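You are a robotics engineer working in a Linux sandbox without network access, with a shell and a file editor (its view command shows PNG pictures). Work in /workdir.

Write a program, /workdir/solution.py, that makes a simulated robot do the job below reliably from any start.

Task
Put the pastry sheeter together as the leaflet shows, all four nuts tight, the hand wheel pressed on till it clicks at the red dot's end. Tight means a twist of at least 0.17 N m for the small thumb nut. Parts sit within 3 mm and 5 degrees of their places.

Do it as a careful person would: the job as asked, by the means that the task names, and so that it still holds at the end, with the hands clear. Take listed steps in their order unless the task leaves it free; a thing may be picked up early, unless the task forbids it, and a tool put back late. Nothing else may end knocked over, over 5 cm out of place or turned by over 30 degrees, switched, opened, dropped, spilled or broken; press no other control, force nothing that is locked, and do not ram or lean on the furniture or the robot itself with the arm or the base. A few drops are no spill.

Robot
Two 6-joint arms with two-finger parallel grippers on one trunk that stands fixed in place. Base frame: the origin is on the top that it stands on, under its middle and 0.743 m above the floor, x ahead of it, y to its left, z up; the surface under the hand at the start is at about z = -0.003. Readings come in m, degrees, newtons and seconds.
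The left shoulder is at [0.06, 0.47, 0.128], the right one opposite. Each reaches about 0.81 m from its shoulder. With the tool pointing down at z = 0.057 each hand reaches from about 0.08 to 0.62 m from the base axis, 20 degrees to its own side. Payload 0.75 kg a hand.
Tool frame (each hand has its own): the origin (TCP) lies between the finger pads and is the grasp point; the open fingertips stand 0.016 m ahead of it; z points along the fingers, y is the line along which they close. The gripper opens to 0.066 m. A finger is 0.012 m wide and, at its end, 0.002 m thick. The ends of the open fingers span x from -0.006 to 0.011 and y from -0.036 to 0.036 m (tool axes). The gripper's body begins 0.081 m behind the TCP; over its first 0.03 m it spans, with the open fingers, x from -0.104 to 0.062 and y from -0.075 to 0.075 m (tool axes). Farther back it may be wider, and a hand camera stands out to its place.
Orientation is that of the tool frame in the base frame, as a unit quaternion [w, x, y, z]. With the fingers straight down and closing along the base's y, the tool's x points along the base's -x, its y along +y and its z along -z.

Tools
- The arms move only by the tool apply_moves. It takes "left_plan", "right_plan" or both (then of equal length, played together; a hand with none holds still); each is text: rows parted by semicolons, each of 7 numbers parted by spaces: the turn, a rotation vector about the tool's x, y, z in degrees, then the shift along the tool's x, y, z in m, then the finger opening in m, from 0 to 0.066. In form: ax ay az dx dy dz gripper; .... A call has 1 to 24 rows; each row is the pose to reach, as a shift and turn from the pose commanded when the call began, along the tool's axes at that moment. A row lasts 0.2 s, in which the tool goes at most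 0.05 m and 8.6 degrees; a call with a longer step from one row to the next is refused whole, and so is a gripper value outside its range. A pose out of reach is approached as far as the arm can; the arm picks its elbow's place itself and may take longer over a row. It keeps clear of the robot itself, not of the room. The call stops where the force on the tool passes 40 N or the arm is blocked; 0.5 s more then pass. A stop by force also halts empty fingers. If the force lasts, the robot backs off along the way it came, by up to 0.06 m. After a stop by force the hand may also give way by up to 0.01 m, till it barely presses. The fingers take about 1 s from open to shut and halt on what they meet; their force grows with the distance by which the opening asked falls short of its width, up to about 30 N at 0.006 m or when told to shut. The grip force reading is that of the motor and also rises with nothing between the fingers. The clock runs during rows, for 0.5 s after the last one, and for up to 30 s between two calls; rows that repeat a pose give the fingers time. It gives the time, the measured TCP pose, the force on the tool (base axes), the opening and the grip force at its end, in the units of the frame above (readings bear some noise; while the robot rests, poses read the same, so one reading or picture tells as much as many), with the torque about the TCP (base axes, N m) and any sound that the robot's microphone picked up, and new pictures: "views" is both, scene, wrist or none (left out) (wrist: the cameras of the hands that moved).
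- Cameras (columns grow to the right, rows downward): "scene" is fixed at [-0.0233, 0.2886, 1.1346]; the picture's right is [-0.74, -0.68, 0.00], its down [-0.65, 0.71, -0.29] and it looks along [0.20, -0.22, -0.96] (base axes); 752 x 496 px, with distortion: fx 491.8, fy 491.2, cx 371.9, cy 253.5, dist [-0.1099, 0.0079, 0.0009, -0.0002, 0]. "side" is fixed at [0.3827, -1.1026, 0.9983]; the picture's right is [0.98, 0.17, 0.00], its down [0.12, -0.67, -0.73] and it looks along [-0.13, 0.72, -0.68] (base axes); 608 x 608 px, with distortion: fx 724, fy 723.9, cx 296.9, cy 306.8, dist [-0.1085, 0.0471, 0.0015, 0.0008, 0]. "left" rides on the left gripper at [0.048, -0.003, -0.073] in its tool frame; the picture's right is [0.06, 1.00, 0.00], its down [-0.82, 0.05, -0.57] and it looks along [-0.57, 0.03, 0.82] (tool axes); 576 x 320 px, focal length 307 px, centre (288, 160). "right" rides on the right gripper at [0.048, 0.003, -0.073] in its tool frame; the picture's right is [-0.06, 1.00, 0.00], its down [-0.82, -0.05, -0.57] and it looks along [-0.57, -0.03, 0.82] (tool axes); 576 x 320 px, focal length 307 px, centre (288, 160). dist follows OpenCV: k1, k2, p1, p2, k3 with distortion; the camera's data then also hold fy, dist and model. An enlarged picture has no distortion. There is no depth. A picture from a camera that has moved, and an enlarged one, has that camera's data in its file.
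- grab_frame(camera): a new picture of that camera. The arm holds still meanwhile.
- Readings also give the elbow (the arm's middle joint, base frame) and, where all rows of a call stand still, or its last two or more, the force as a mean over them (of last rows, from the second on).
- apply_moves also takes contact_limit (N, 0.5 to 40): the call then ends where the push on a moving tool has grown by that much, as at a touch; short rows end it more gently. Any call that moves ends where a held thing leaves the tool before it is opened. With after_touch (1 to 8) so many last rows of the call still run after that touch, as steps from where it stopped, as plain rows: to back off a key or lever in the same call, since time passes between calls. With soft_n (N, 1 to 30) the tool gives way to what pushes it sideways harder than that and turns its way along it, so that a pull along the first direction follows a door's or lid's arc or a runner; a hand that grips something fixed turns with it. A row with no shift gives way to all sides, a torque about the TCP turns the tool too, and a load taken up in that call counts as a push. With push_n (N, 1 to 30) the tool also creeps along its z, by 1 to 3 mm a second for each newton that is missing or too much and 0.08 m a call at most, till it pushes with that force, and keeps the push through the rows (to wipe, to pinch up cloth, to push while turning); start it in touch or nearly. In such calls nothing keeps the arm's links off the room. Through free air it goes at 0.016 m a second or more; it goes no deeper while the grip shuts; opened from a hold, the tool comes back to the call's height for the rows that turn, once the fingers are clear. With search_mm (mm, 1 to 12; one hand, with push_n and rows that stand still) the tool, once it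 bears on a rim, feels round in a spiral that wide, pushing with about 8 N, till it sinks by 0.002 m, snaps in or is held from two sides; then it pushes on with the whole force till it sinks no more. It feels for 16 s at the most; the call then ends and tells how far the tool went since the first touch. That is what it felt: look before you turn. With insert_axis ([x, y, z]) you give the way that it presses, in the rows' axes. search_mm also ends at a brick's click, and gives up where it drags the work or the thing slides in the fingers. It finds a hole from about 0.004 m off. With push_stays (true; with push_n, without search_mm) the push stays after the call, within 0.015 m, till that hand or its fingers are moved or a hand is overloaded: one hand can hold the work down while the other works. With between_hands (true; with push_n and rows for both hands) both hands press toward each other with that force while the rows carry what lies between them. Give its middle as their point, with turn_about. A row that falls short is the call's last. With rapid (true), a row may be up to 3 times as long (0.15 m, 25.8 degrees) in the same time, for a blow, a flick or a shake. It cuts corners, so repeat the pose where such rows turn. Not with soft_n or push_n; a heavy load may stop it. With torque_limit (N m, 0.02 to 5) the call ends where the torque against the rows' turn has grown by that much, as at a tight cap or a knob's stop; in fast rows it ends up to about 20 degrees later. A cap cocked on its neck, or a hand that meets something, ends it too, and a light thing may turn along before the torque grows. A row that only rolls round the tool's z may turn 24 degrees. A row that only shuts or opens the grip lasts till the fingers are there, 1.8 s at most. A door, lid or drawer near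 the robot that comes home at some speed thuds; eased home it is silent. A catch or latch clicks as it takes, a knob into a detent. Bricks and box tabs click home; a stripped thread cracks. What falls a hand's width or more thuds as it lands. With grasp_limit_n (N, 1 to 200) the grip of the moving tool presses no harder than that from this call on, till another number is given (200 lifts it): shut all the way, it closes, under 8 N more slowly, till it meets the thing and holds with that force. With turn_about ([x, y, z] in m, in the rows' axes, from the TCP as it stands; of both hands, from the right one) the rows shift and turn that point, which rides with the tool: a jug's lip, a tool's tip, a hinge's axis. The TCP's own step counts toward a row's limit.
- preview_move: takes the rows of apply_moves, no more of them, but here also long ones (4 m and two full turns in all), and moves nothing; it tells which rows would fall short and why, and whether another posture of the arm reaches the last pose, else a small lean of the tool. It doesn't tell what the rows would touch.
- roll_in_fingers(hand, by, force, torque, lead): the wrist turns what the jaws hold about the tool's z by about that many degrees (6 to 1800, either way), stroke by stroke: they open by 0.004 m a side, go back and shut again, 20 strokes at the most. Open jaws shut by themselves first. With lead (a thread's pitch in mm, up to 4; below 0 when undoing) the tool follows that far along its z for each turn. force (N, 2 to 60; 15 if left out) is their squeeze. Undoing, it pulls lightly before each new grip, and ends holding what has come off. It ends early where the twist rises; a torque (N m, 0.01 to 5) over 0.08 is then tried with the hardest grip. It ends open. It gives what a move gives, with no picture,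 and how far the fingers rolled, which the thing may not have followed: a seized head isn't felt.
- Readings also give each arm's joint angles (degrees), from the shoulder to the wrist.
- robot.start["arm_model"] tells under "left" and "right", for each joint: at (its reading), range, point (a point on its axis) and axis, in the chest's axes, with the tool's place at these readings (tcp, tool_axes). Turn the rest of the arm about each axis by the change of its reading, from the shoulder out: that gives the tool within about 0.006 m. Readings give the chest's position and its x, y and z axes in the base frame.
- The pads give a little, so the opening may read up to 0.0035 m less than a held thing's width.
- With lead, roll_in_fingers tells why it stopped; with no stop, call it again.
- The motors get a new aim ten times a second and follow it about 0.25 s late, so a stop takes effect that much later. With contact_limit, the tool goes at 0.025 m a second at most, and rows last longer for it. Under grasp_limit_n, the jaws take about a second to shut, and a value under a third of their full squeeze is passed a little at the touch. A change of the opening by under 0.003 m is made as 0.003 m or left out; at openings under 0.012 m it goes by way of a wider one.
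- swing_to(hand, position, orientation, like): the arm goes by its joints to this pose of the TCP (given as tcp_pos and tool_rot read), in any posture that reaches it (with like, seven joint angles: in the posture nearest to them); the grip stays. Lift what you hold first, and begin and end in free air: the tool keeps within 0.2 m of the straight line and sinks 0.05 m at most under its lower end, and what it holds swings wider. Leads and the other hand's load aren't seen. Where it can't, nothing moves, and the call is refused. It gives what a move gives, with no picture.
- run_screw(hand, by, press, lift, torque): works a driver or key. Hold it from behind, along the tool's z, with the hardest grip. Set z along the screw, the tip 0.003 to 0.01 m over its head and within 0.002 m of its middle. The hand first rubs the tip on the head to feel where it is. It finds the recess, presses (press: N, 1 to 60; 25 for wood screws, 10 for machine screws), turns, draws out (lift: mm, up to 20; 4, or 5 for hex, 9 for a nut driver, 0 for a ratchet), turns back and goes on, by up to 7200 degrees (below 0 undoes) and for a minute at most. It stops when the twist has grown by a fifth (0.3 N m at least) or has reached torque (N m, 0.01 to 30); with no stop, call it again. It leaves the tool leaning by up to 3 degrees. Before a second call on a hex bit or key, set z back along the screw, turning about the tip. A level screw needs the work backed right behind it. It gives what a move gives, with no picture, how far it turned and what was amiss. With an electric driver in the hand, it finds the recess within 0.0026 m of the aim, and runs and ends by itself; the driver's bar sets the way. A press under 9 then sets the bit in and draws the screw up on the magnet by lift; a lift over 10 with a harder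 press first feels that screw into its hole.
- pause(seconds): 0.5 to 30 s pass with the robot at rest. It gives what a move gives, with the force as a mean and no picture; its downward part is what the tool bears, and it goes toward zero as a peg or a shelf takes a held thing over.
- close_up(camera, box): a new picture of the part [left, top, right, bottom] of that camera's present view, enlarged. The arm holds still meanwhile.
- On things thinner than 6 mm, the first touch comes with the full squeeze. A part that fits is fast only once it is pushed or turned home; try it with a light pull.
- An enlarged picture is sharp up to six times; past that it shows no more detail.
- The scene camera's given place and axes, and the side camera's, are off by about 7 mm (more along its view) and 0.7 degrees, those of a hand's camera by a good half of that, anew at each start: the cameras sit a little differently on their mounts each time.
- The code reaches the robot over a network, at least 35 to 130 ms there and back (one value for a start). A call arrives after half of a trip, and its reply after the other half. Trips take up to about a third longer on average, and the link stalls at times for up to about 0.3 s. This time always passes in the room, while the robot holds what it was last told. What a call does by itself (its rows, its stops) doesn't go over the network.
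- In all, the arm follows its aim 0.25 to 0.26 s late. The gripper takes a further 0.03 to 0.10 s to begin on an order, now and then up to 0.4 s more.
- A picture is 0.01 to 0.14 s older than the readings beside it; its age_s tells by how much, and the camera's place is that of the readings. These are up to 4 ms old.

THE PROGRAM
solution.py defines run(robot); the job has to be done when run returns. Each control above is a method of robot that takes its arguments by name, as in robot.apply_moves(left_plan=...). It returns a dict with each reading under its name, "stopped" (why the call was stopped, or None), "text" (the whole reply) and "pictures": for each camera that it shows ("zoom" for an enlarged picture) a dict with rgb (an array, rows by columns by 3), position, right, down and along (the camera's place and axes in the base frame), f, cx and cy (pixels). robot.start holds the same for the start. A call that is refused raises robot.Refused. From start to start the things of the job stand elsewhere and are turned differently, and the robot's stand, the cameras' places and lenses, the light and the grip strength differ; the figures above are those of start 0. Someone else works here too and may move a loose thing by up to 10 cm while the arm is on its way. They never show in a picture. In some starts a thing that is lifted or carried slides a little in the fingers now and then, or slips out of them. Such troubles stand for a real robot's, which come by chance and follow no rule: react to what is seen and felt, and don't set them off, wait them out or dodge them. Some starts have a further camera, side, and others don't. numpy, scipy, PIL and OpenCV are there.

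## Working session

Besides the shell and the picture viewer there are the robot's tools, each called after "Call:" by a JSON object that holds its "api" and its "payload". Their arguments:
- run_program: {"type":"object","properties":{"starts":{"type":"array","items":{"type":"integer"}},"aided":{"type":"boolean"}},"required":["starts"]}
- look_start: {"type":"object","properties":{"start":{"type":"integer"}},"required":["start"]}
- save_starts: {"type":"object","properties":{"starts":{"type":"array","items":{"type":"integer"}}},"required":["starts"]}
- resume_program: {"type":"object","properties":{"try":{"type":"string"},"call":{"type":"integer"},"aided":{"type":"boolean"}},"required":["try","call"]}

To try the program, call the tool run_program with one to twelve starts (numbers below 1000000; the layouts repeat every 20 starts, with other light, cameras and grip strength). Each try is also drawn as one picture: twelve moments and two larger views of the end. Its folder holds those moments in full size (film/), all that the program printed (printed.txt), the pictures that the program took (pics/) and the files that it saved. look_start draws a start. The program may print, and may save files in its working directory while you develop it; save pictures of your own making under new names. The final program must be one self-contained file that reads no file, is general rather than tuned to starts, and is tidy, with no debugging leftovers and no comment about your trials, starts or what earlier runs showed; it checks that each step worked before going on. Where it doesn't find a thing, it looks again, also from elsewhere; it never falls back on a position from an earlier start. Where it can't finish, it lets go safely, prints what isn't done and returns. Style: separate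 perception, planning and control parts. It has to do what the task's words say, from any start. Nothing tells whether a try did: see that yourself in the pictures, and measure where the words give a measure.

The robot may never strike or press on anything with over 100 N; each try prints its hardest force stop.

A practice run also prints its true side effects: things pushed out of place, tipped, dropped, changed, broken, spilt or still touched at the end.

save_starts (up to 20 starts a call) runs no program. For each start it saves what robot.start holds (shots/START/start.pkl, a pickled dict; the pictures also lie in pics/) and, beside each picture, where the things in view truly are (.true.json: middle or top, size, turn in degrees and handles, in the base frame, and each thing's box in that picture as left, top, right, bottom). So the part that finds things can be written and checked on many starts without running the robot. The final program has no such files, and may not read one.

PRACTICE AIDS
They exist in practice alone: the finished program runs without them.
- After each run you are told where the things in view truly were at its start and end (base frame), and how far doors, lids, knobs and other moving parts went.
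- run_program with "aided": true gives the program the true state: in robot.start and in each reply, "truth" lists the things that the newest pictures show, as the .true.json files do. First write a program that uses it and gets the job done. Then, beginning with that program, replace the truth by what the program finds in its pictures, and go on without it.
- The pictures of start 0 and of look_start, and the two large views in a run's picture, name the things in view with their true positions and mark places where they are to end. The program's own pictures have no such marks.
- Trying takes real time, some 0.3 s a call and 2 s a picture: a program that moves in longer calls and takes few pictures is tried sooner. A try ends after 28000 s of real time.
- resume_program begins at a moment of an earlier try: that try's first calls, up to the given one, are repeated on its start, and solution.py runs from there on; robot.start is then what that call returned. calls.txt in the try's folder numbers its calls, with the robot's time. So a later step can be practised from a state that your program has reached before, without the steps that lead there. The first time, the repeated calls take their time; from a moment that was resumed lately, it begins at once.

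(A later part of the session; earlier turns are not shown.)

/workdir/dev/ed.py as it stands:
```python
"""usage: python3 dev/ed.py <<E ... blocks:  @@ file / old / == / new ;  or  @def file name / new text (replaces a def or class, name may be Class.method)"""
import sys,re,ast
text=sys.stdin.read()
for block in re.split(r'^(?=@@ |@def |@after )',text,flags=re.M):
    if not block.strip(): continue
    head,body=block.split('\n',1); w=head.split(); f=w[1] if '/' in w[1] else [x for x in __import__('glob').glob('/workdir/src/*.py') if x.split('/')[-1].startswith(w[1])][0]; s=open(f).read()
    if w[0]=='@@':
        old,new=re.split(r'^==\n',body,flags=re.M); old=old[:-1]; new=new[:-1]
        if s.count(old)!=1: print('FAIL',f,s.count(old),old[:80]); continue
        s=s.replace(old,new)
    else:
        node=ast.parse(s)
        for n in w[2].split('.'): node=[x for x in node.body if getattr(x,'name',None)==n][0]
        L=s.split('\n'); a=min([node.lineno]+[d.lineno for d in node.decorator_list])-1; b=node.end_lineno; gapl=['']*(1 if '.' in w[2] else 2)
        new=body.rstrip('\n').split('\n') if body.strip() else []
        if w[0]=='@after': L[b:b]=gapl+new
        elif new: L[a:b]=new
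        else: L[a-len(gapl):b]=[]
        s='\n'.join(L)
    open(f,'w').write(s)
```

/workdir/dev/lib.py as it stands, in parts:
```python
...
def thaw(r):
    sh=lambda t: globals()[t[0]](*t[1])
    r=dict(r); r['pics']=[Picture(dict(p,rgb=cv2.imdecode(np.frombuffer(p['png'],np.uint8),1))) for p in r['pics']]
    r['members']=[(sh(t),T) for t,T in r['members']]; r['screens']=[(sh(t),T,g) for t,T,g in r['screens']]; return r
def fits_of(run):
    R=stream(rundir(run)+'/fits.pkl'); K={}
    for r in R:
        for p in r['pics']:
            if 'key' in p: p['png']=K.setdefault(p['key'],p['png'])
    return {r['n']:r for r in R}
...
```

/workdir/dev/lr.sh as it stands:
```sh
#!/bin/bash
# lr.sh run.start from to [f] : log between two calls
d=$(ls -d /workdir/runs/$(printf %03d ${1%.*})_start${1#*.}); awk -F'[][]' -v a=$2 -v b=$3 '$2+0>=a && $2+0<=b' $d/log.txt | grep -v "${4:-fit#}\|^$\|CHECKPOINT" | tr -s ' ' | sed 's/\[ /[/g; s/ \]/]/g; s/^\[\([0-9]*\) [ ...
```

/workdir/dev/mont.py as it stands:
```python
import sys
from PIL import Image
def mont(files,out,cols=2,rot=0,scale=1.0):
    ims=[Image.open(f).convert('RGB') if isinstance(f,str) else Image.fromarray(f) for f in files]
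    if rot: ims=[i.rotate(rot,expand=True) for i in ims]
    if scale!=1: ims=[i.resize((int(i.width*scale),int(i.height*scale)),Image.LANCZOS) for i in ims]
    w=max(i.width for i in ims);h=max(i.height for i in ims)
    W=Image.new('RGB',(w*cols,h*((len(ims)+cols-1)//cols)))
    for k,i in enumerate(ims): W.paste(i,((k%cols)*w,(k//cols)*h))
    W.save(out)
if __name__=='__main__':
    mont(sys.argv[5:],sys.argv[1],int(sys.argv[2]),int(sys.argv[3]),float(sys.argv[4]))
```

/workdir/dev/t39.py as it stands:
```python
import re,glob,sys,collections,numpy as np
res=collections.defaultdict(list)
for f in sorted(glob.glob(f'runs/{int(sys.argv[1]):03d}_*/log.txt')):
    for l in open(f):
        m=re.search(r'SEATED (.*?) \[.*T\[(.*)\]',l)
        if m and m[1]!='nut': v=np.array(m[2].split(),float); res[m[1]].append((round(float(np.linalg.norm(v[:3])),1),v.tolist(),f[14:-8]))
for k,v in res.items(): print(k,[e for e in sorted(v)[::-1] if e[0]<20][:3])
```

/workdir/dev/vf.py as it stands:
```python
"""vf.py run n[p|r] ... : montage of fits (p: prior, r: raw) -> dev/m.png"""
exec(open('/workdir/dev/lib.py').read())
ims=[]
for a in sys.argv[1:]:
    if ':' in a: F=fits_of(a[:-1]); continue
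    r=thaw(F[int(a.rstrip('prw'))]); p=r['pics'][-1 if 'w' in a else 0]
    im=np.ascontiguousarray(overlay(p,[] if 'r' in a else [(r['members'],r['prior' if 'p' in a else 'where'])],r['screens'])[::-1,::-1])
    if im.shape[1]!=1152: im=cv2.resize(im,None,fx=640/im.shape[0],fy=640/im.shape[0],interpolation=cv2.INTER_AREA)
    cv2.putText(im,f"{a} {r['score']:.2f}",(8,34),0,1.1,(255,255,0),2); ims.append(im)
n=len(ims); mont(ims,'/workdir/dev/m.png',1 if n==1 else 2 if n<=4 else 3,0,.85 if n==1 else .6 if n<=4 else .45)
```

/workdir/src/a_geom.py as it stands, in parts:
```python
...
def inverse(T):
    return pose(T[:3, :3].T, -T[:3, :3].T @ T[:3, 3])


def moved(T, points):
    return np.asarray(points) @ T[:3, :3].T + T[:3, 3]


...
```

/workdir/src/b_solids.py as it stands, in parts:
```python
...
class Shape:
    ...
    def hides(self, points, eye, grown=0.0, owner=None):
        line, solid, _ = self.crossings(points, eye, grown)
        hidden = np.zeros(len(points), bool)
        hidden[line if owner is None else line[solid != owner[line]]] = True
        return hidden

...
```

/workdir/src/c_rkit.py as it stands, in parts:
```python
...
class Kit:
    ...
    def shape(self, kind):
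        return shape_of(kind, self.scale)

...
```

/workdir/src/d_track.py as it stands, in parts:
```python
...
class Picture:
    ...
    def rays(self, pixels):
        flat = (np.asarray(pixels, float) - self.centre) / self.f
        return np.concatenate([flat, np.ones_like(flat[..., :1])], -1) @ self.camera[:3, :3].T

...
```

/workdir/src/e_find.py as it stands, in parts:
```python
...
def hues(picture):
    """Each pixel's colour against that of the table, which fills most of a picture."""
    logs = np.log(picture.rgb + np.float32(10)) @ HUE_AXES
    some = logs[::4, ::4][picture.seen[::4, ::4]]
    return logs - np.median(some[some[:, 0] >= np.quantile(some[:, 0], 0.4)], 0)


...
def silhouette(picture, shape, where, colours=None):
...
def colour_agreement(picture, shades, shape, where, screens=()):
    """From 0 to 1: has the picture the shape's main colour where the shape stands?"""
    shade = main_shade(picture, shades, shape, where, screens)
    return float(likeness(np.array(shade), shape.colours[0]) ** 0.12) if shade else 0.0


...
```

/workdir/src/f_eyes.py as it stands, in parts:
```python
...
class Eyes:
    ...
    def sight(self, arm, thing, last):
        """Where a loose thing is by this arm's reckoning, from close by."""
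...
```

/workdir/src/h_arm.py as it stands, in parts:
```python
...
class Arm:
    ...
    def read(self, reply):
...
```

View /workdir/dev/m.png

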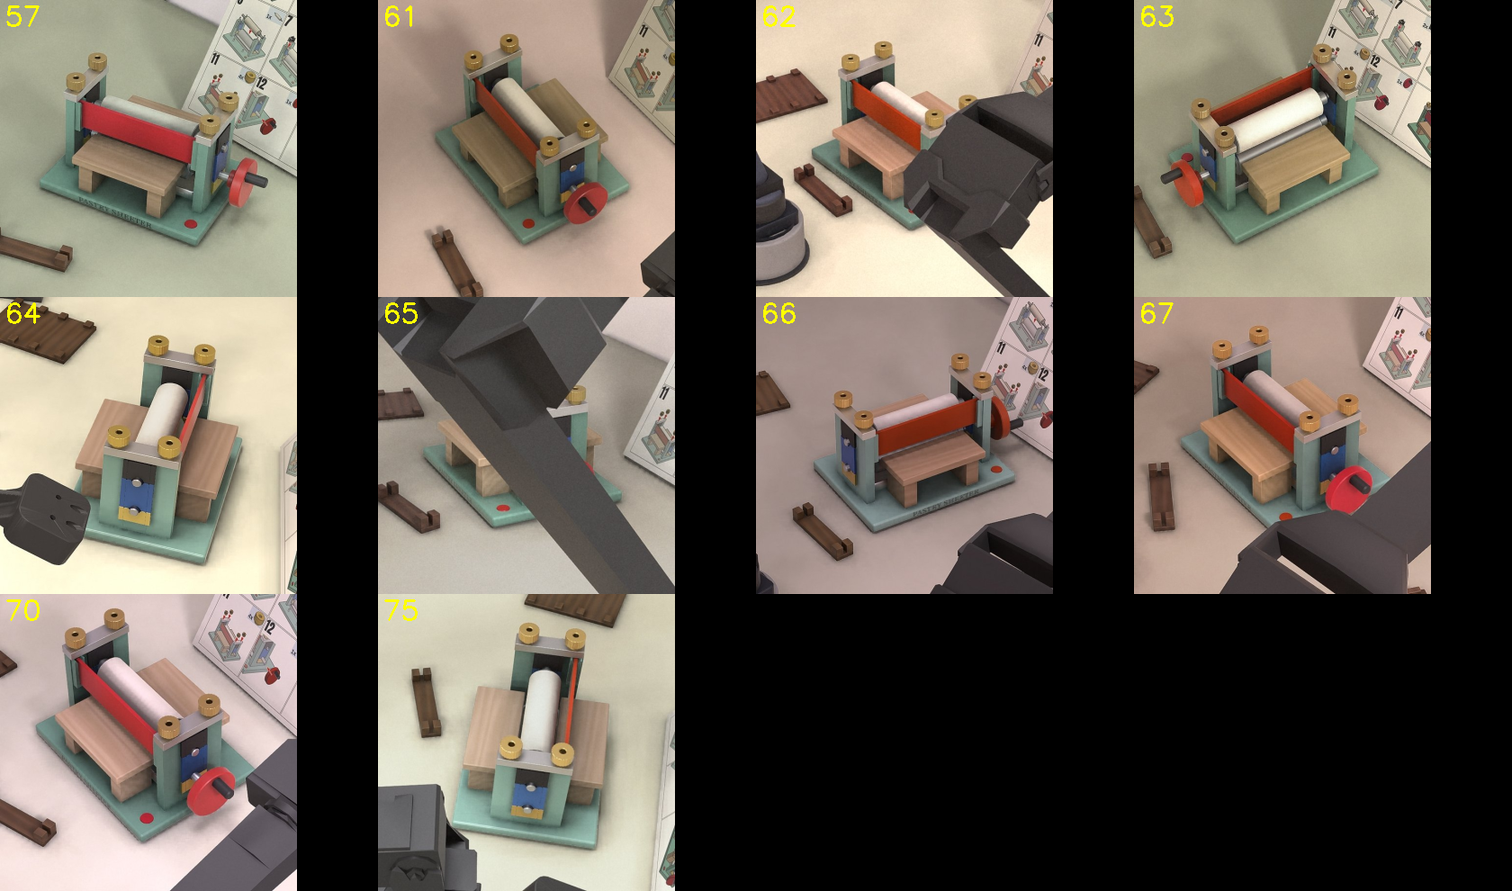

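```bash
cd /workdir && cat dev/ends.py; python3 dev/t39.py 56 | cut -c1-220; dev/lr.sh 56.75 1525 1665 | grep -v "fit#" | cut -c1-170 | head -90
```

```text
"""ends.py run [starts] : montage of end pictures"""
import sys,glob,cv2,numpy as np
sys.path.insert(0,'/workdir/dev'); from mont import mont
ims=[]
for d in sorted(glob.glob(f'/workdir/runs/{int(sys.argv[1]):03d}_start*')):
    s=d.split('start')[1]
    if sys.argv[2:] and s not in sys.argv[2:]: continue
    for f in sorted(glob.glob(d+'/end_*.jpg'))[::-1][:2 if sys.argv[2:] else 1]:
        im=cv2.imread(f)[...,::-1]; k=min(420/im.shape[1],330/im.shape[0]); im=cv2.resize(im,None,fx=k,fy=k,interpolation=cv2.INTER_AREA)
        c=np.zeros((330,420,3),np.uint8); c[:im.shape[0],:im.shape[1]]=im; cv2.putText(c,s,(5,28),0,1,(255,255,0),2); ims.append(c)
mont(ims,'/workdir/dev/m.png',min(4,len(ims)),0,.9)
pan [(1.6, [-0.8, 1.2, 0.7, 1.0], '57'), (1.5, [1.0, -1.0, -0.5, 0.0], '67'), (1.5, [-0.9, -1.1, 0.4, 0.0], '61')]
brass bearing [(1.4, [-1.0, -1.0, -0.2, 0.0], '62'), (1.3, [0.9, -0.9, 0.0, 0.0], '67'), (1.3, [0.6, -0.8, 0.9, 0.0], '70')]
steel roller [(1.2, [0.0, 1.0, -0.6, 0.0], '64'), (1.2, [0.0, -0.7, -1.0, 0.0], '67'), (1.0, [-0.6, 0.3, -0.7, 0.0], '63')]
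blue block [(2.0, [-0.1, -2.0, -0.4, 0.0], '67'), (1.8, [0.4, 1.7, 0.3, 1.0], '63'), (1.7, [1.4, 0.9, 0.2, 0.0], '70')]
white roller [(2.3, [-1.9, -1.2, -0.4, 0.0], '61'), (1.5, [1.2, -0.8, 0.3, 0.0], '65'), (1.4, [1.0, 0.2, -1.0, 0.0], '66')]
black bearing [(1.8, [0.4, 1.7, 0.2, 1.0], '63'), (1.8, [-0.4, 1.5, 0.9, 0.0], '75'), (1.7, [1.4, -0.4, 0.9, 0.0], '75')]
board [(1.7, [1.7, -0.0, -0.0, 1.0], '67'), (1.7, [-1.4, -0.7, 0.6, -1.0], '75'), (1.3, [-1.2, -0.3, 0.3, 0.0], '57')]
guard [(1.5, [-1.3, -0.6, 0.3, 0.0], '57'), (1.4, [-0.9, -1.0, -0.5, 1.0], '67'), (1.3, [0.7, -0.5, 1.0, 0.0], '70')]
bar [(1.5, [-0.1, -1.0, -1.1, 0.0], '67'), (1.5, [-1.5, -0.3, 0.2, 0.0], '65'), (1.4, [-0.9, -0.1, -1.1, 0.0], '67')]
1525 twist 60 .28 True
1527 SEATED nut [0 0 135 0 0 0] s=.63 ok=1 T[-1 -51.8 .6 5]
1528 PLAN pick up: wheel right lean 28 drop 0 span 0 at [.19 -.35 .03] 3.6s
1538 SETBACK the wheel is not where it was
1550 IDENT wheel [193 -373] face 8 [188 -366] 
1550 PLAN pick up: wheel right lean 30 drop 0 span 0 at [.19 -.36 .03] 4.2s
1556 SETBACK the wheel is not where it was
1567 IDENT wheel [193 -373] face 19 [188 -366] 
1567 PLAN pick up: wheel right lean 30 drop 0 span 0 at [.19 -.36 .03] 5.9s
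1582 PICKED wheel w=1.7/12.2 off [-.8 .1 -0 -.9 .3 0]
1582 PLAN take over: wheel left lean 45 drop 0 span 0 at [.16 -0 .14] 8.5s
1601 PICKED wheel w=11.3/11.5 off [.9 -3.8 .3 1.5 .2 -1.4]
1601 PLAN seat: wheel left lean 45 drop 3 span 0 at [.12 0 .05] .7s
1608 WATCH from [-86 -156 207]
1613 z=75 err [1.5 -1.1 -.3 2.2 2.1 -2.4] F [-1 3 2] slip [-8.8 4.3 -4.9] 
1616 z=75 err [1.1 -.8 -.2 2.3 1.4 -2] F [0 0 1] slip [-9.2 4.4 -5.1] 
1619 z=54 err [.8 -.6 .1 1.4 1 -1.9] F [0 1 1] slip [-9.5 4.5 -5.2] 
1622 z=46 err [.5 -.3 0 2.1 1 -1.1] F [0 2 1] slip [-9.7 4.5 -5.4] 
1625 z=46 err [.4 -.1 -.1 1.1 .6 -1] F [1 1 1] slip [-9.9 4.5 -5.5] 
1628 z=46 err [.6 -.2 -0 1.1 .7 -1.1] F [0 2 0] slip [-1.1 4.5 -5.5] 
1633 PRESSED left -2N clicks 0 F [1 -2 1]
1638 z=46 err [0 -.5 .1 1.2 1 -.5] F [-1 4 2] slip [-8.5 3.9 -5] 
1646 > apply_moves heard: snap
1648 PRESSED left 1N clicks 1 F [-2 1 1]
1652 SEATED wheel [0 0 0 0 0 0] s=.81 ok=1 
1659 END []
```

```bash
cd /workdir && dev/lr.sh 56.75 1528 1582 xxx | grep "fit#" | cut -c1-150 | awk 'NR<=6 || NR%8==0' | head -30; grep -n "IDENT wheel" runs/056_start75/log.txt | cut -c1-200
```

```text
1534 fit#1136 wheel s=.65/.66 n=141 st=2.1 [.66 1.32 .01 3.85 2.48 2.25]
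1536 fit#1137 wheel s=.69/.74 n=133 st=1.9 [1.02 1.95 .05 3.03 2.41 2.19]
1538 fit#1138 wheel s=.69/.74 n=130 st=1.9 [.99 2.63 -.34 3.12 2.16 1.92]
1546 fit#1139 wheel s=.29/.21 n=144 st=3.7 [-4.19 -3.39 1.43 -.11 .56 1.32]
1546 fit#1140 wheel s=.29/.23 n=145 st=.5 [-1.98 1.23 -1.15 -.64 -1.37 1.51]
1546 fit#1141 wheel s=.38/.26 n=141 st=4.4 [-23.28 25.81 .53 -.28 1.91 4]
1546 fit#1143 wheel s=.69/.75 n=171 st=1.7 [3.19 4.09 .68 5.51 -.71 -7.28]
1546 fit#1151 wheel s=.68/.77 n=149 st=1.9 [3.76 -2.24 4.35 5.96 7.45 3.17]
1546 fit#1159 wheel s=.27/.26 n=143 st=1.8 [-1.44 -3.72 -1.53 -.42 -.94 3]
1546 fit#1167 wheel s=.67/.76 n=148 st=1.5 [1.7 -4.09 2.32 .27 .33 .49]
1546 fit#1175 wheel s=.42/.36 n=145 st=3.0 [-3.28 2.2 -.22 5.4 -.55 -5.95]
1546 fit#1183 wheel s=.67/.77 n=145 st=.4 [-.01 -.12 .09 .81 .17 .96]
1550 fit#1191 wheel s=.15/.15 n=137 st=3.6 [1.17 -.31 -.04 -.9 -4.37 -5.54]
1550 fit#1199 wheel s=.53/.56 n=148 st=6.1 [-28.97 -4.68 -3.53 -7.28 3.48 3]
1550 fit#1207 wheel s=.19/.07 n=128 st=3.3 [-.52 2.81 -2.01 -1.68 3.52 -4.46]
1550 fit#1215 wheel s=.54/.61 n=157 st=4.6 [-2.32 -1.15 -.51 -7.7 2.08 3.96]
1550 fit#1223 wheel s=.60/.69 n=153 st=4.4 [.56 1.74 -.86 -7.27 -4.59 -.85]
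1563 fit#1231 wheel s=.69/.76 n=174 st=1.7 [3.08 4.01 .56 5.61 -.67 -7.32]
1563 fit#1239 wheel s=.68/.76 n=152 st=1.9 [4.5 -2.16 4.31 5.93 7.36 3.21]
1563 fit#1247 wheel s=.28/.32 n=141 st=2.7 [-17.02 6.36 -.12 .44 -.7 -1.11]
1563 fit#1255 wheel s=.68/.76 n=150 st=1.2 [-1.92 -4.75 -.09 .24 .05 .51]
1563 fit#1263 wheel s=.30/.30 n=141 st=.5 [1.61 -1.3 .4 -.15 .38 -.08]
1563 fit#1271 wheel s=.69/.78 n=150 st=.5 [.01 -.04 -.14 .94 -.87 .72]
1563 fit#1279 wheel s=.69/.76 n=174 st=.0 [.03 .07 .01 .08 -.02 -.1]
1567 fit#1287 wheel s=.35/.33 n=132 st=4.1 [-5.56 2.63 .11 -5.68 2.34 -5.13]
1567 fit#1295 wheel s=.38/.13 n=126 st=4.5 [-1.75 .94 2.25 -6.73 -2.06 -4.04]
1567 fit#1303 wheel s=.58/.70 n=152 st=4.4 [.75 1.67 -.62 -7.06 -4.88 -.72]
1567 fit#1311 wheel s=.48/.46 n=149 st=4.5 [3.24 .11 .94 -7.5 1.15 -4.12]
1577 fit#1319 wheel s=.54/.57 n=123 st=4.3 [25.18 5.11 1.7 .53 3.37 5.01]
57:[107 186s]  IDENT wheel [ 191. -362.] face 8 [ 191. -362.] 
1596:[1550 2754s]  IDENT wheel [ 193. -373.] face 8 [ 188. -366.] 
1691:[1567 2806s]  IDENT wheel [ 193. -373.] face 19 [ 188. -366.] 
```

```bash
cd /workdir && dev/lr.sh 56.75 1550 1582 xxx | awk '$1>1550 && ($1<1558 || $1>1567)' | cut -c1-150; sed -n 1,125p src/i_hand.py; python3 dev/vf.py 56.75: 1136 1138 1319
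```

```text
1554 fit#1224 wheel s=.67/.68 n=157 st=2.4 [3.23 6.08 .18 -.27 5.18 .92]
1556 fit#1225 wheel s=.68/.73 n=130 st=2.7 [3.21 7.27 .09 -.93 5.16 1.27]
1556 SETBACK the wheel is not where it was
1571 fit#1316 wheel s=.64/.61 n=106 st=2.6 [-1.78 4.98 3.42 1.07 1.96 3.06]
1573 fit#1317 wheel s=.58/.60 n=121 st=2.3 [-2.88 4.61 2.8 1.13 1.66 2.79]
1575 fit#1318 wheel s=.54/.56 n=122 st=2.6 [-3.18 4.48 2.83 .6 1.46 3.51]
1577 fit#1319 wheel s=.54/.57 n=123 st=4.3 [25.18 5.11 1.7 .53 3.37 5.01]
1579 fit#1320 wheel s=.64/.72 n=127 st=4.5 [27.81 5.02 1.7 .76 4.71 4.79]
1582 fit#1321 wheel s=.54/.59 n=108 st=1.0 [.81 .48 .09 .4 .72 -.07]
1582 PICKED wheel w=1.7/12.2 off [-.8 .1 -0 -.9 .3 0]
1582 PLAN take over: wheel left lean 45 drop 0 span 0 at [.16 -0 .14] 8.5s
UNITS = np.array([DEG] * 3 + [MM] * 3)
STUD_TIP, PITCH = 6.2, 1.0      # how far a nut travels in all and in a turn, mm
TIGHTENING = (0.34, 0.28, 0.24, 0.21, 0.19, 0.18, 0.175)    # N m; the fingers slip at about the second


class Handler:
    """One arm at work on parts, steered by its camera."""

    def __init__(self, arm, other, eyes):
        self.arm, self.hand, self.other, self.eyes, self.world = arm, arm.hand, other, eyes, eyes.world
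        self.frame = None       # by this arm's reckoning
        self.twin = SAME        # how the held part is to be turned against its seat
        self.rebound = None     # where to go back to after pressing
        self.failures = 0       # with the present hold
        self.hold_doubt = self.hold_score = self.watch = self.way = None

    def room(self):
        return Room(self.world, more=self.other.bodies())

    def hold(self):
        """The hold to plan from: the intended one, unless the load has slipped."""
        arm = self.arm
        far, degrees = gap(arm.hold, inverse(arm.grip.tool))
        if far < 2.5 * MM and degrees < 5:
            return Hold(self.hand, arm.grip)
        aside, _, out = moved(arm.hold @ arm.grip.tool, FINGERTIP) - FINGERTIP
        is_firm = out < 4 * MM and abs(aside) < 0.3 * arm.held.shape.radius
        return Hold(self.hand, replace(arm.grip, tool=inverse(arm.hold), seats=arm.grip.seats and is_firm))

    def get_clear(self):
        """Raises the hand till it and its load stand free."""
        arm, room = self.arm, Room(self.world)
        if self.rebound is not None:
            arm.move(self.rebound, pace=0.004, touching=True)
            self.rebound = None
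        for far in np.arange(0, 0.16, 0.01):
            tool = raised(self.hand, arm.tool, far)
            if room.clearance(tool, WIDEST, arm.load) > 8 * MM:
                break
        if far:
            arm.move(tool, pace=0.006, touching=True)
        if not arm.held and arm.opening < WIDEST:
            arm.set_fingers(WIDEST)

    def grasp(self, step, sight, short_of):
        """Closes in on a thing by sight, and shuts the fingers on it."""
        arm, thing, grip = self.arm, step.thing, step.grip
        self.rebound, seen = arm.tool, sight(None)
        for back, plays in ((0.035, (2, 2)), (0.012, (2.5, 2.5)), (0, (1.2, 1.6, 2, 2.5, 3, 3.5))):
            for play in plays:
                arm.move(short_of(seen @ grip.tool, back), pace=0.006)
                seen = sight(seen)
                if gap(arm.tool, short_of(seen @ grip.tool, back))[0] < play * MM:
                    break
        if gap(arm.tool, seen @ grip.tool)[0] > 3.5 * MM:
            raise Setback(f"the hand does not get to the {thing.kind}")
        hold = grip.squared(inverse(arm.tool) @ seen)
        arm.set_fingers(0.0)
        if not max(grip.width - 4 * MM, 0.3 * MM) < arm.width < grip.width + 1.2 * MM:
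            arm.set_fingers(step.opening)
            raise Setback(f"the fingers did not close on the {thing.kind} as they should")
        self.world.forget(thing)
        arm.held, arm.grip, arm.hold = thing, grip, hold
        self.frame, self.rebound, self.failures = self.world.frame.where, None, 0

    def pick_up(self, step):
        arm, thing = self.arm, step.thing
        thing.where = step.where
        arm.set_fingers(step.opening)
        arm.travel(self.room(), backed_off(self.hand, thing.where @ step.grip.tool, 0.04))
        self.grasp(step, functools.partial(self.eyes.sight, arm, thing), functools.partial(backed_off, self.hand))
        low = arm.tool
        arm.move(raised(self.hand, low, 0.03), pace=0.008)
        self.check_hold()
        if self.hold_score < 0.22:
            arm.move(low, pace=0.004, touching=True)
            arm.let_go(step.opening - step.grip.width)
            raise Setback(f"what the fingers held was not the {thing.kind} as it was seen")

    def offer(self, step):
        self.arm.travel(self.room(), step.where @ inverse(self.arm.hold))
        self.check_hold()
        step.thing.where = self.arm.tool @ self.arm.hold

    def take_over(self, step):
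        arm, giver, thing = self.arm, self.other, step.thing
        arm.set_fingers(step.opening)
        room = Room(self.world, more=giver.bodies(berth=5 * MM) + [(thing.shape, thing.where, 3 * MM)])
        arm.travel(room, drawn_back(thing.where @ step.grip.tool, 0.04))
        self.grasp(step, functools.partial(self.eyes.sight_offered, arm, giver), drawn_back)
        giver.let_go(8 * MM)
        giver.move(drawn_back(giver.tool, 0.04), pace=0.008)
        self.check_hold()

    def own_view(self):
        """The load as this hand's camera sees it, in the tool's axes."""
        arm = self.arm
        picture, frame = self.eyes.whole(self.hand, arm.mount), inverse(arm.tool) @ self.frame
        return View(picture, arm.held.shape,
                    fingers_in(picture, arm) + [(shape, frame @ T, 0.5 * MM) for shape, T in self.world.assembly()])

    def slipped(self):
        """What is known of the hold if the load may have slid or swivelled, and how much wider to search."""
        pads = inverse(self.arm.hold) @ shift(0.5 * FINGERTIP)
        return (Belief(self.arm.grip.squared(self.arm.hold), carried(pads, spread((1.2, 5, 1.2), (2, 0.6, 2)))),
                carried(pads, spread((0, 5, 0), (2, 0, 3))))

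    def check_hold(self):
        view = self.own_view()
        belief = view.refine(*self.slipped())
        self.arm.hold, self.hold_doubt, self.hold_score = belief.where, belief.doubt, belief.score
        return view.picture

    def set_down(self, step):
        arm, spot = self.arm, step.where
        arm.travel(self.room(), raised(self.hand, spot @ inverse(arm.hold), 0.025))
        self.check_hold()
        arm.settle(shift(5 * MM * EZ) @ spot @ inverse(arm.hold))
        arm.move(shift(-2 * MM * EZ) @ spot @ inverse(arm.hold), pace=0.002, touching=True)
        step.thing.where, step.thing.propped = levelled(arm.tool @ arm.hold, spot), False
        arm.let_go(step.opening - step.grip.width)
        self.world.loose.append(step.thing)
        arm.move(backed_off(self.hand, arm.tool, 0.04))

    def post_watch(self, way, play):
```

View /workdir/dev/m.png

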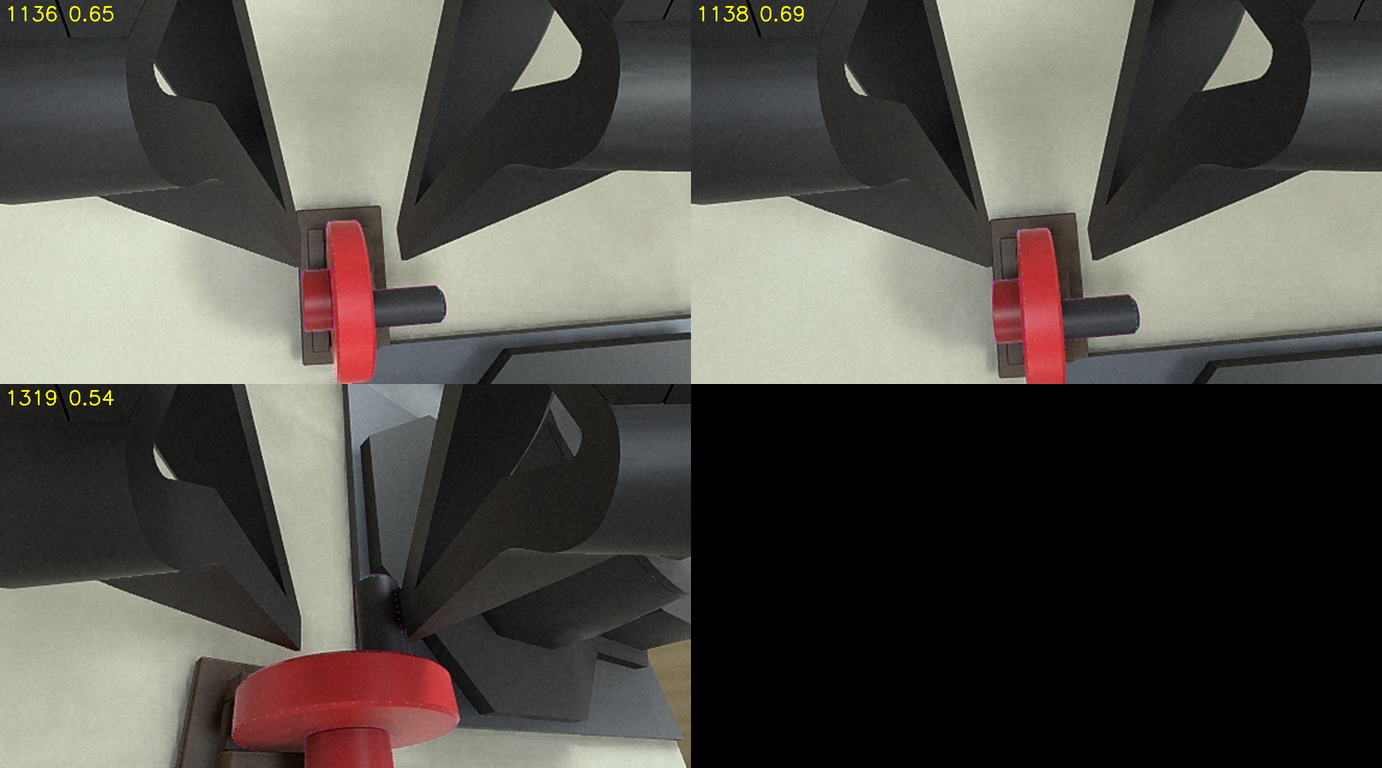

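```bash
cd /workdir && cp src/e_find.py /tmp/e_find_old.py && python3 dev/ed.py <<'E'
@def e_find main_shade
def main_shade(picture, shades, shape, where, screens):
    """What the picture shows where the shape has its main colour; nothing if that is out of sight."""
    cells = np.argwhere(cv2.erode(silhouette(picture, shape, where, shape.colours[:1]), None))
    cells, eye = cells[::len(cells) // 1500 + 1], picture.camera[:3, 3]
    depth = moved(inverse(picture.camera) @ where, shape.corners[0].mean(0))[2]
    for screen, T, grown in screens:
        points, back = eye + depth * picture.rays(cells[:, ::-1] + 0.5), inverse(T)
        cells = cells[~screen.hides(moved(back, points), moved(back, eye), grown)]
    return np.median(shades[tuple(cells.T)], 0).tolist() if len(cells) >= 20 else []
E
grep -n "def hides" -A22 src/b_solids.py; grep -n "def thaw" -A14 dev/lib.py; grep -n "def fingers_in" -A14 src/*.py; sed -n 1,163p src/c_parts.py | grep -n "plate\|def " | head -40
```

```text
148:    def hides(self, points, eye, grown=0.0, owner=None):
149-        line, solid, _ = self.crossings(points, eye, grown)
150-        hidden = np.zeros(len(points), bool)
151-        hidden[line if owner is None else line[solid != owner[line]]] = True
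152-        return hidden
153-
154-    def outline(self, eye):
155-        """The edge points that an eye sees, their tangents, and which are silhouettes."""
156-        e = self.edges
157-        sight = e[:, 0:3] - eye
158-        front1 = (sight * e[:, 6:9]).sum(1) < -e[:, 12]
159-        front2 = (sight * e[:, 9:12]).sum(1) < -e[:, 12]
160-        shown = front1 | front2 | (e[:, 13] != 0)
161-        rim = ((front1 != front2) | (e[:, 13] != 0))[shown]
162-        e, sight = e[shown], sight[shown]
163-        tangent, radius, bisector = e[:, 3:6], e[:, 12:13], unit(e[:, 6:9] + e[:, 9:12])
164-        sight = sight - (sight * tangent).sum(1, keepdims=True) * tangent
165-        ratio = np.minimum(radius / (np.linalg.norm(sight, axis=1, keepdims=True) + 1e-9), 1)
166-        across = np.cross(tangent, unit(sight))
167-        side = np.where(e[:, 13] != 0, e[:, 13], np.sign((across * bisector).sum(1)))
168-        grazing = side[:, None] * np.sqrt(1 - ratio ** 2) * across - ratio * unit(sight)
169-        points = e[:, 0:3] + radius * np.where(rim[:, None], grazing, bisector)
170-        free = ~self.hides(points, eye, -0.05 * MM, self.owner[shown]) & (ratio[:, 0] < 1)
80:def thaw(r):
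81-    sh=lambda t: globals()[t[0]](*t[1])
82-    r=dict(r); r['pics']=[Picture(dict(p,rgb=cv2.imdecode(np.frombuffer(p['png'],np.uint8),1))) for p in r['pics']]
83-    r['members']=[(sh(t),T) for t,T in r['members']]; r['screens']=[(sh(t),T,g) for t,T,g in r['screens']]; return r
84-def fits_of(run):
85-    R=stream(rundir(run)+'/fits.pkl'); K={}
86-    for r in R:
87-        for p in r['pics']:
88-            if 'key' in p: p['png']=K.setdefault(p['key'],p['png'])
89-    return {r['n']:r for r in R}
90-def world_from(s,w):
91-    th=lambda t:t and Thing(t[0],shape_of(*t[1][1]),t[2],t[3])
92-    w.outward,w.extent=s.get('walls') or (np.array([s['leaflet'][2][:3,0],EY,-EY]),np.array([s['leaflet'][2][:3,0]@s['leaflet'][2][:3,3]+.195,.56,.6])); w.level=s['level']; w.kit=Kit(s['scale']); w.frame=th(s['frame']); w.leaflet=th(s['leaflet'])
93-    for n in ('loose','stands','seated'): setattr(w,n,[th(t) for t in s[n]])
94-    return w
src/f_calib.py:9:def fingers_in(picture, arm):
src/f_calib.py-10-    return [(finger_shape(round(arm.width / MM)), picture.camera @ inverse(arm.mount), 1 * MM)]
src/f_calib.py-11-
src/f_calib.py-12-
src/f_calib.py-13-def true_mount(pictures, mount, opening):
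src/f_calib.py-14-    """A hand camera's pose in the tool, from where the open fingers are in its pictures."""
src/f_calib.py-15-    for picture in pictures:
src/f_calib.py-16-        picture.camera = mount
src/f_calib.py-17-    members, doubt = [(fingertips(round(opening / MM)), SAME)], carried(mount, spread(0.4, 4))
src/f_calib.py-18-    fits = [locate(pictures[first:] + pictures[:first], members, SAME, doubt, count=5) for first in (0, 1)]
src/f_calib.py-19-    return inverse(max(fits, key=lambda fit: fit.score).where) @ mount
src/f_calib.py-20-
src/f_calib.py-21-
src/f_calib.py-22-def redness(picture, point):
src/f_calib.py-23-    pixel = picture.pixels(point[None])
8:def frame_solids():
9:    solids = [box((-105, 105), (-80, 80), (0, 12), "plate", 3, 4)]
24:def block_solids(height, notch_above, notch_below, colour):
37:def pan_solids():
48:def roller_solids(drive_end, colour):
56:def board_solids():
62:def guard_solids():
66:def bar_solids():
71:def nut_solids():
77:def wheel_solids():
84:def roller_rest_solids():
90:def guard_holder_solids():
96:def wheel_stand_solids():
101:def leaflet_solids():
134:def shape_of(kind, scale):
138:def finger_solids(opening, spare=0):
148:def hand_shape(opening):
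156:def finger_shape(opening):
160:def hand_at(opening):
```

```bash
cd /workdir && sed -n 8,100p src/c_parts.py; sed -n 120,148p src/b_solids.py; cat > dev/t49.py <<'E'
exec(open('/workdir/dev/lib.py').read())
new=main_shade
def old(picture, shades, shape, where, screens):
    mask = cv2.erode(silhouette(picture, shape, where, shape.colours[:1]), None) > 0
    for screen, T, _ in screens:
        mask &= silhouette(picture, screen, T) == 0
    return np.median(shades[mask], 0).tolist() if mask.sum() >= 20 else []
import collections; R=collections.defaultdict(list); tt=[0,0]
for run in sys.argv[1:]:
    F=fits_of(run); last=None
    for n,r in F.items():
        if len(r['members'])!=1 or len(r['screens'])<6 or r['score']<.4 or r['pics'][0].get('key')==last or r['pics'][0]['f']>400: continue
        last=r['pics'][0].get('key'); r=thaw(r); p=r['pics'][0]
        if np.linalg.norm(p.camera[:3,3])<.1: continue
        sh=r['members'][0][0]; h=hues(p); v=[]
        for i,f in enumerate((old,new)):
            main_shade=f; t=time.time(); v.append(colour_agreement(p,h,sh,r['where'],r['screens'])); tt[i]+=time.time()-t
        R[F[n]['members'][0][0][1][0]].append((*np.round(v,2),f'{run}#{n}'))
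print(tt)
for k,v in R.items():
    print(k,len(v),'old',[(float(a),float(b),c) for a,b,c in sorted(v)[:2]],'new',[(float(a),float(b),c) for a,b,c in sorted(v,key=lambda x:x[1])[:2]])
E
python3 dev/t49.py 56.75 56.70 56.63 56.65
```

```text
def frame_solids():
    solids = [box((-105, 105), (-80, 80), (0, 12), "plate", 3, 4)]
    for end in SIDES:
        post, pocket = (end * 79, end * 91), (end * 72.1, end * 79)
        solids += [box(post, (-12.5, 12.5), (12, 28), "green"),
                   box(pocket, (-35.7, -24.5), (70, 74), "green")]
        for s in SIDES:
            flank = [(12.5, 12), (39, 12), (39, 110.2), (14.5, 110.2), (12.5, 107.2)]
            lip = [(3.3, 74), (5.6, 74), (5.6, 109.4), (4.6, 109.4), (3.3, 105.4)]
            solids += [prism(post, [(s * y, z) for y, z in flank], "green"),
                       prism(pocket, [(s * y - 30.1, z) for y, z in lip], "green", 0.1),
                       cylinder((end * 85, s * 26, 110.2), (end * 85, s * 26, 127), 2.9, "steel", taper=1),
                       cylinder((end * 45, s * 49, 12), (end * 45, s * 49, 26.1), 3.95, "steel", taper=2)]
    return solids + [cylinder((88, -60, 11), (88, -60, 12.6), 7.1, "red", 0.05)], []


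def block_solids(height, notch_above, notch_below, colour):
    xs, low, high = (-9.5, 9.5), 5.3 * notch_below, height - 5.3 * notch_above
    slope = [(2.5, low), (7.05, 0), (7.05, height), (2.5, high)]
    flank = [(7.05, 0), (11.1, 0), (12.1, 1), (12.1, height - 1), (11.1, height), (7.05, height)]
    lip = [(9.5, 0), (7.8, 0), (6.5, 2.1), (6.5, height - 2.1), (7.8, height), (9.5, height)]
    solids = [box(xs, (-2.5, 2.5), (low, high), colour, 0.2, 1.3)]
    for s in SIDES:
        solids += [prism(xs, [(s * y, z) for y, z in outline], colour, 0.2, 1.3) for outline in (slope, flank)]
        solids += [polyhedron([(u * x, s * y, z) for x, z in lip for y in (12.1, 17.05)], colour, 0.2, 1.3)
                   for u in SIDES]
    return solids, []


def pan_solids():
    solids = [box((-74, 74), (-23, 23), (0, 2), "steel", 0.9, 3)]
    for s in SIDES:
        solids += [box((-74, 74), (s * 21, s * 23), (2, 13), "steel", 0.8, 3),
                   box((s * 72, s * 74), (-21, 21), (2, 13), "steel", 0.8, 3)]
    for solid in solids:
        in_round_corner = (np.abs(solid.edges[:, :2]) > (70, 19)).all(1)
        solid.edges = solid.edges[~in_round_corner]
    return solids, []


def roller_solids(drive_end, colour):
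    solids = [cylinder((-60, 0, 0), (60, 0, 0), 18.1, colour, 0.8, 3)]
    for s, end in ((-1, 98), (1, drive_end)):
        solids += [cylinder((s * 60, 0, 0), (s * 74.4, 0, 0), 8, "steel", taper=2.4),
                   cylinder((s * 74.4, 0, 0), (s * end, 0, 0), 5, "steel", taper=1.2)]
    return solids, []


def board_solids():
    legs = [box((s * 36, s * 54), (-21.2, 21.2), (0, 40.6), "wood", 0.5) for s in SIDES]
    return ([box((-60, 60), (-28, 28), (40.6, 50.1), "wood", 1.5, 3)] + legs,
            [circle((s * 45, 0, 0), -EZ, 4.5) for s in SIDES])


def guard_solids():
    return [box((-78, 78), (-2, 2), (0, 35.2), "red", 0.4)], []


def bar_solids():
    holes = [circle((0, s * 26, 5 + 5 * face), face * EZ, 3.72) for s in SIDES for face in SIDES]
    return [box((-9, 9), (-39, 39), (0, 10), "steel", 0.6, 1.5)], holes


def nut_solids():
    return ([cylinder((0, 0, 4), (0, 0, 16), 11.3, "brass", 0.8, 1.5),
             cylinder((0, 0, 0), (0, 0, 4), 7, "brass")],
            [circle((0, 0, 16), EZ, 4.1), circle((0, 0, 0), -EZ, 4.1)])


def wheel_solids():
    return ([cylinder((-5.7, 0, 0), (5.7, 0, 0), 30, "red", 0.5),
             cylinder((-16.4, 0, 0), (-5.7, 0, 0), 11.5, "red"),
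             cylinder((5.7, 0, 20.2), (31, 0, 20.2), 6.05, "black", taper=1.5)],
            [circle((-16.4, 0, 0), -EX, 6.9)])


def roller_rest_solids():
    chocks = [box((s * 33.6, s * 44.8), (y + u * 13.4, y + u * 19.6), (4.5, 11.5), "brown", 0.6)
              for s in SIDES for u in SIDES for y in (-35, 35)]
    return [box((-45.2, 45.2), (-59.3, 59.3), (0, 4.5), "brown", 0.8)] + chocks, []


def guard_holder_solids():
    jaws = [box((s * 38, s * 50), (u * 2.4, u * 11.9), (6, 17.6), "brown", 0.6)
            for s in SIDES for u in SIDES]
    return [box((-50, 50), (-11.9, 11.9), (0, 6), "brown", 0.8)] + jaws, []


def wheel_stand_solids():
    jaws = [box((s * 6.6, s * 13.9), (-26, 26), (5.7, 18.8), "brown", 0.8) for s in SIDES]
    return [box((-20, 20), (-35, 35), (0, 5.7), "brown", 0.8)] + jaws, []


        n1, n2 = self.edges[:, 6:9], self.edges[:, 9:12]
        cosine = (n1 * n2).sum(1, keepdims=True)
        sharp = self.edges[:, :3] + self.edges[:, 12:13] * (n1 + n2) / (1 + cosine)
        seams = np.zeros(len(sharp), bool)
        for face, other in ((n1, n2), (n2, n1)):
            beyond = sharp + 0.5 * MM * unit(other - cosine * face)
            seams |= ((self.distance(beyond - 0.05 * MM * face) < 0)
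                      & (self.distance(beyond + 0.05 * MM * face) > 0))
        return seams & (cosine[:, 0] < 0.999) & (self.edges[:, 12] > 0)

    def crossings(self, points, eye, grown=0.0):
        """Which sight lines from points to the eye pass through which solids, and
        at what share of the way they leave them."""
        way = eye - points
        lengths = np.linalg.norm(way, axis=1, keepdims=True)
        offsets = eye - self.centres
        along = (way / lengths) @ offsets.T
        near = (offsets ** 2).sum(1) - along ** 2 < (self.radii + 2 * abs(grown)) ** 2
        line, solid = np.nonzero(near)
        normals = self.planes[solid, :, :3]
        height = np.einsum("npk,nk->np", normals, points[line]) + self.planes[solid, :, 3] - grown
        rate = np.einsum("npk,nk->np", normals, way[line])
        share = -height / np.where(np.abs(rate) < 1e-12, 1e-12, rate)
        enter = np.where(rate <= -1e-12, share, 0).max(1, initial=0)
        leave = np.where(rate > -1e-12, share, 1).min(1, initial=1)
        through = enter < leave
        return line[through], solid[through], leave[through]

    def hides(self, points, eye, grown=0.0, owner=None):
[1.8239779472351074, 3.12440824508667]
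pan 27 old [(0.93, 0.93, '56.63#49'), (0.94, 0.94, '56.63#110')] new [(0.93, 0.93, '56.63#49'), (0.94, 0.94, '56.63#110')]
frame 27 old [(0.0, 0.0, '56.75#146'), (0.9, 0.88, '56.75#134')] new [(0.0, 0.0, '56.75#146'), (0.9, 0.88, '56.75#134')]
brass bearing 41 old [(0.85, 0.85, '56.70#258'), (0.86, 0.86, '56.70#259')] new [(0.85, 0.85, '56.70#258'), (0.86, 0.86, '56.70#259')]
steel roller 17 old [(0.89, 0.94, '56.63#306'), (0.9, 0.93, '56.63#305')] new [(0.92, 0.93, '56.63#303'), (0.91, 0.93, '56.63#304')]
blue block 51 old [(0.75, 0.91, '56.70#415'), (0.75, 0.93, '56.70#414')] new [(0.89, 0.88, '56.63#420'), (0.88, 0.88, '56.65#410')]
white roller 19 old [(0.94, 0.91, '56.63#490'), (0.94, 0.95, '56.65#36')] new [(0.94, 0.91, '56.63#490'), (0.95, 0.93, '56.63#491')]
black bearing 48 old [(0.9, 0.9, '56.65#514'), (0.9, 0.9, '56.70#605')] new [(0.9, 0.9, '56.70#605'), (0.9, 0.9, '56.65#514')]
board 56 old [(0.9, 0.9, '56.65#645'), (0.9, 0.9, '56.75#674')] new [(0.9, 0.9, '56.75#674'), (0.9, 0.9, '56.65#645')]
guard 20 old [(0.53, 0.92, '56.65#692'), (0.54, 0.94, '56.65#693')] new [(0.85, 0.75, '56.70#819'), (0.85, 0.77, '56.70#820')]
bar 56 old [(0.89, 0.89, '56.75#822'), (0.9, 0.9, '56.63#801')] new [(0.89, 0.89, '56.75#822'), (0.9, 0.9, '56.70#873')]
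nut 161 old [(0.44, 0.44, '56.75#1082'), (0.44, 0.44, '56.75#1085')] new [(0.44, 0.44, '56.75#1082'), (0.44, 0.44, '56.75#1085')]
wheel 29 old [(0.0, 0.91, '56.75#1138'), (0.0, 0.91, '56.75#1225')] new [(0.58, 0.49, '56.63#1142'), (0.58, 0.53, '56.63#1143')]
```

```bash
cd /workdir && dev/lr.sh 56.70 1515 1545 | grep -v "fit#" | cut -c1-190; echo; dev/lr.sh 56.75 690 712 | grep -v "fit#" | cut -c1-190; echo; dev/lr.sh 56.57 762 775 xxx| cut -c1-150; echo; dev/lr.sh 56.67 515 560 | grep -v "fit#" | cut -c1-150;  dev/lr.sh 56.67 196 260 xxx | grep "fit#.* pan" | tail -1
```

```text
1523 > apply_moves right hand out of reach, approached as far as the arm can: row 3 (row 3: the arm would meet the robot's body; short by .002 m and 5.0 degrees) [4 -38 0
1525 > apply_moves right hand out of reach, approached as far as the arm can: row 1 (row 1: the arm would meet the robot's body; short by .004 m and 5.0 degrees) [4 -38 0
1527 > apply_moves right hand out of reach, approached as far as the arm can: row 1 (row 1: the arm would meet the robot's body; short by .004 m and 5.0 degrees) [4 -38 0
1531 PICKED nut w=23.7/24.4 off [-.1 2.5 -.1 .1 -.1 4.2]
1531 PLAN set down: nut right lean 55 drop 0 span 0 at [.15 -.16 .01] 5.9s
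1533 > apply_moves stopped in row 5 (right hand): the held thing left the tool; the commanded pose is now the measured one
1533 SETBACK the nut has slipped out of the fingers
1544 IDENT nut [208 -148] face 1 [208 -149] T[-35.4 141.1 129.2 24.3]
1544 PLAN pick up: nut right lean 54 drop 0 span 0 at [.2 -.14 .01] 5.2s

699 PICKED board w=56.0/56.5 off [.1 -.2 -.1 .2 .1 .9]
699 PLAN seat: board left lean 0 drop 7 span 0 at [0 .05 .01] .1s
702 SETBACK there is no free way for the arm
708 PLAN seat: board left lean 0 drop 7 span 0 at [0 .05 .01] .1s

764 fit#766 guard s=.81/.89 n=56 st=.6 [.3 .12 -.13 -1.25 .56 .49]
766 fit#767 guard s=.80/.88 n=68 st=1.6 [3.82 .14 -.07 -1.15 2.44 .38]
768 fit#768 guard s=.74/.85 n=74 st=2.1 [5.5 .1 -.21 -.52 3.43 .04]
770 fit#769 guard s=.46/.12 n=90 st=.5 [-.17 .02 -.18 -.24 .14 .8]
770 SETBACK the guard is not where it was

517 z=54 err [-.3 -.1 .1 .3 -.5 -1.3] F [0 0 1] slip [.1 .6 -1.3] T[.6 -1.6 -.6 -.1]
520 z=47 err [0 -.2 .1 -.5 -.3 -1.1] F [2 0 1] slip [.2 .5 -1.3] T[.5 -1.6 -.3 -.1]
524 SEATED blue block [.1 .1 -.1 .4 .3 -.1] s=.21 ok=1 T[-.1 -2 -.4 0]
525 PLAN pick up: white roller left lean 0 drop 0 span 0 at [.25 .3 .01] .1s
538 PICKED white roller w=35.4/36.2 off [0 -.4 -.4 -.5 .1 -.2]
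538 PLAN seat: white roller left lean 0 drop 0 span 0 at [0 0 .08] .0s
545 WATCH from [90 -221 168]
550 z=136 err [-.1 .2 .2 -1 1.2 -3.4] F [4 -6 -2] slip [-.3 -.7 -.5] T[-0 -.2 -.5 -2.2]
553 z=94 err [-.3 .4 .2 -1.4 .7 -.4] F [0 1 -2] slip [-.3 -.7 -.5] T[.4 -.7 -.5 -3.2]
556 z=94 err [-.2 .2 .2 -.6 1.2 -1.4] F [1 -4 -3] slip [-.2 -.7 -.6] T[-.4 -.2 -.5 -1.2]
559 z=87 err [-0 .1 .1 -.6 .6 .7] F [2 -3 -1] slip [-.2 -.7 -.6] T[-.4 -.6 -.6 1.9]
255 fit#193 pan s=.41/.31 n=196 st=2.7 [-1.62 -.1 -.44 -2.24 3.09 -1.74]
```

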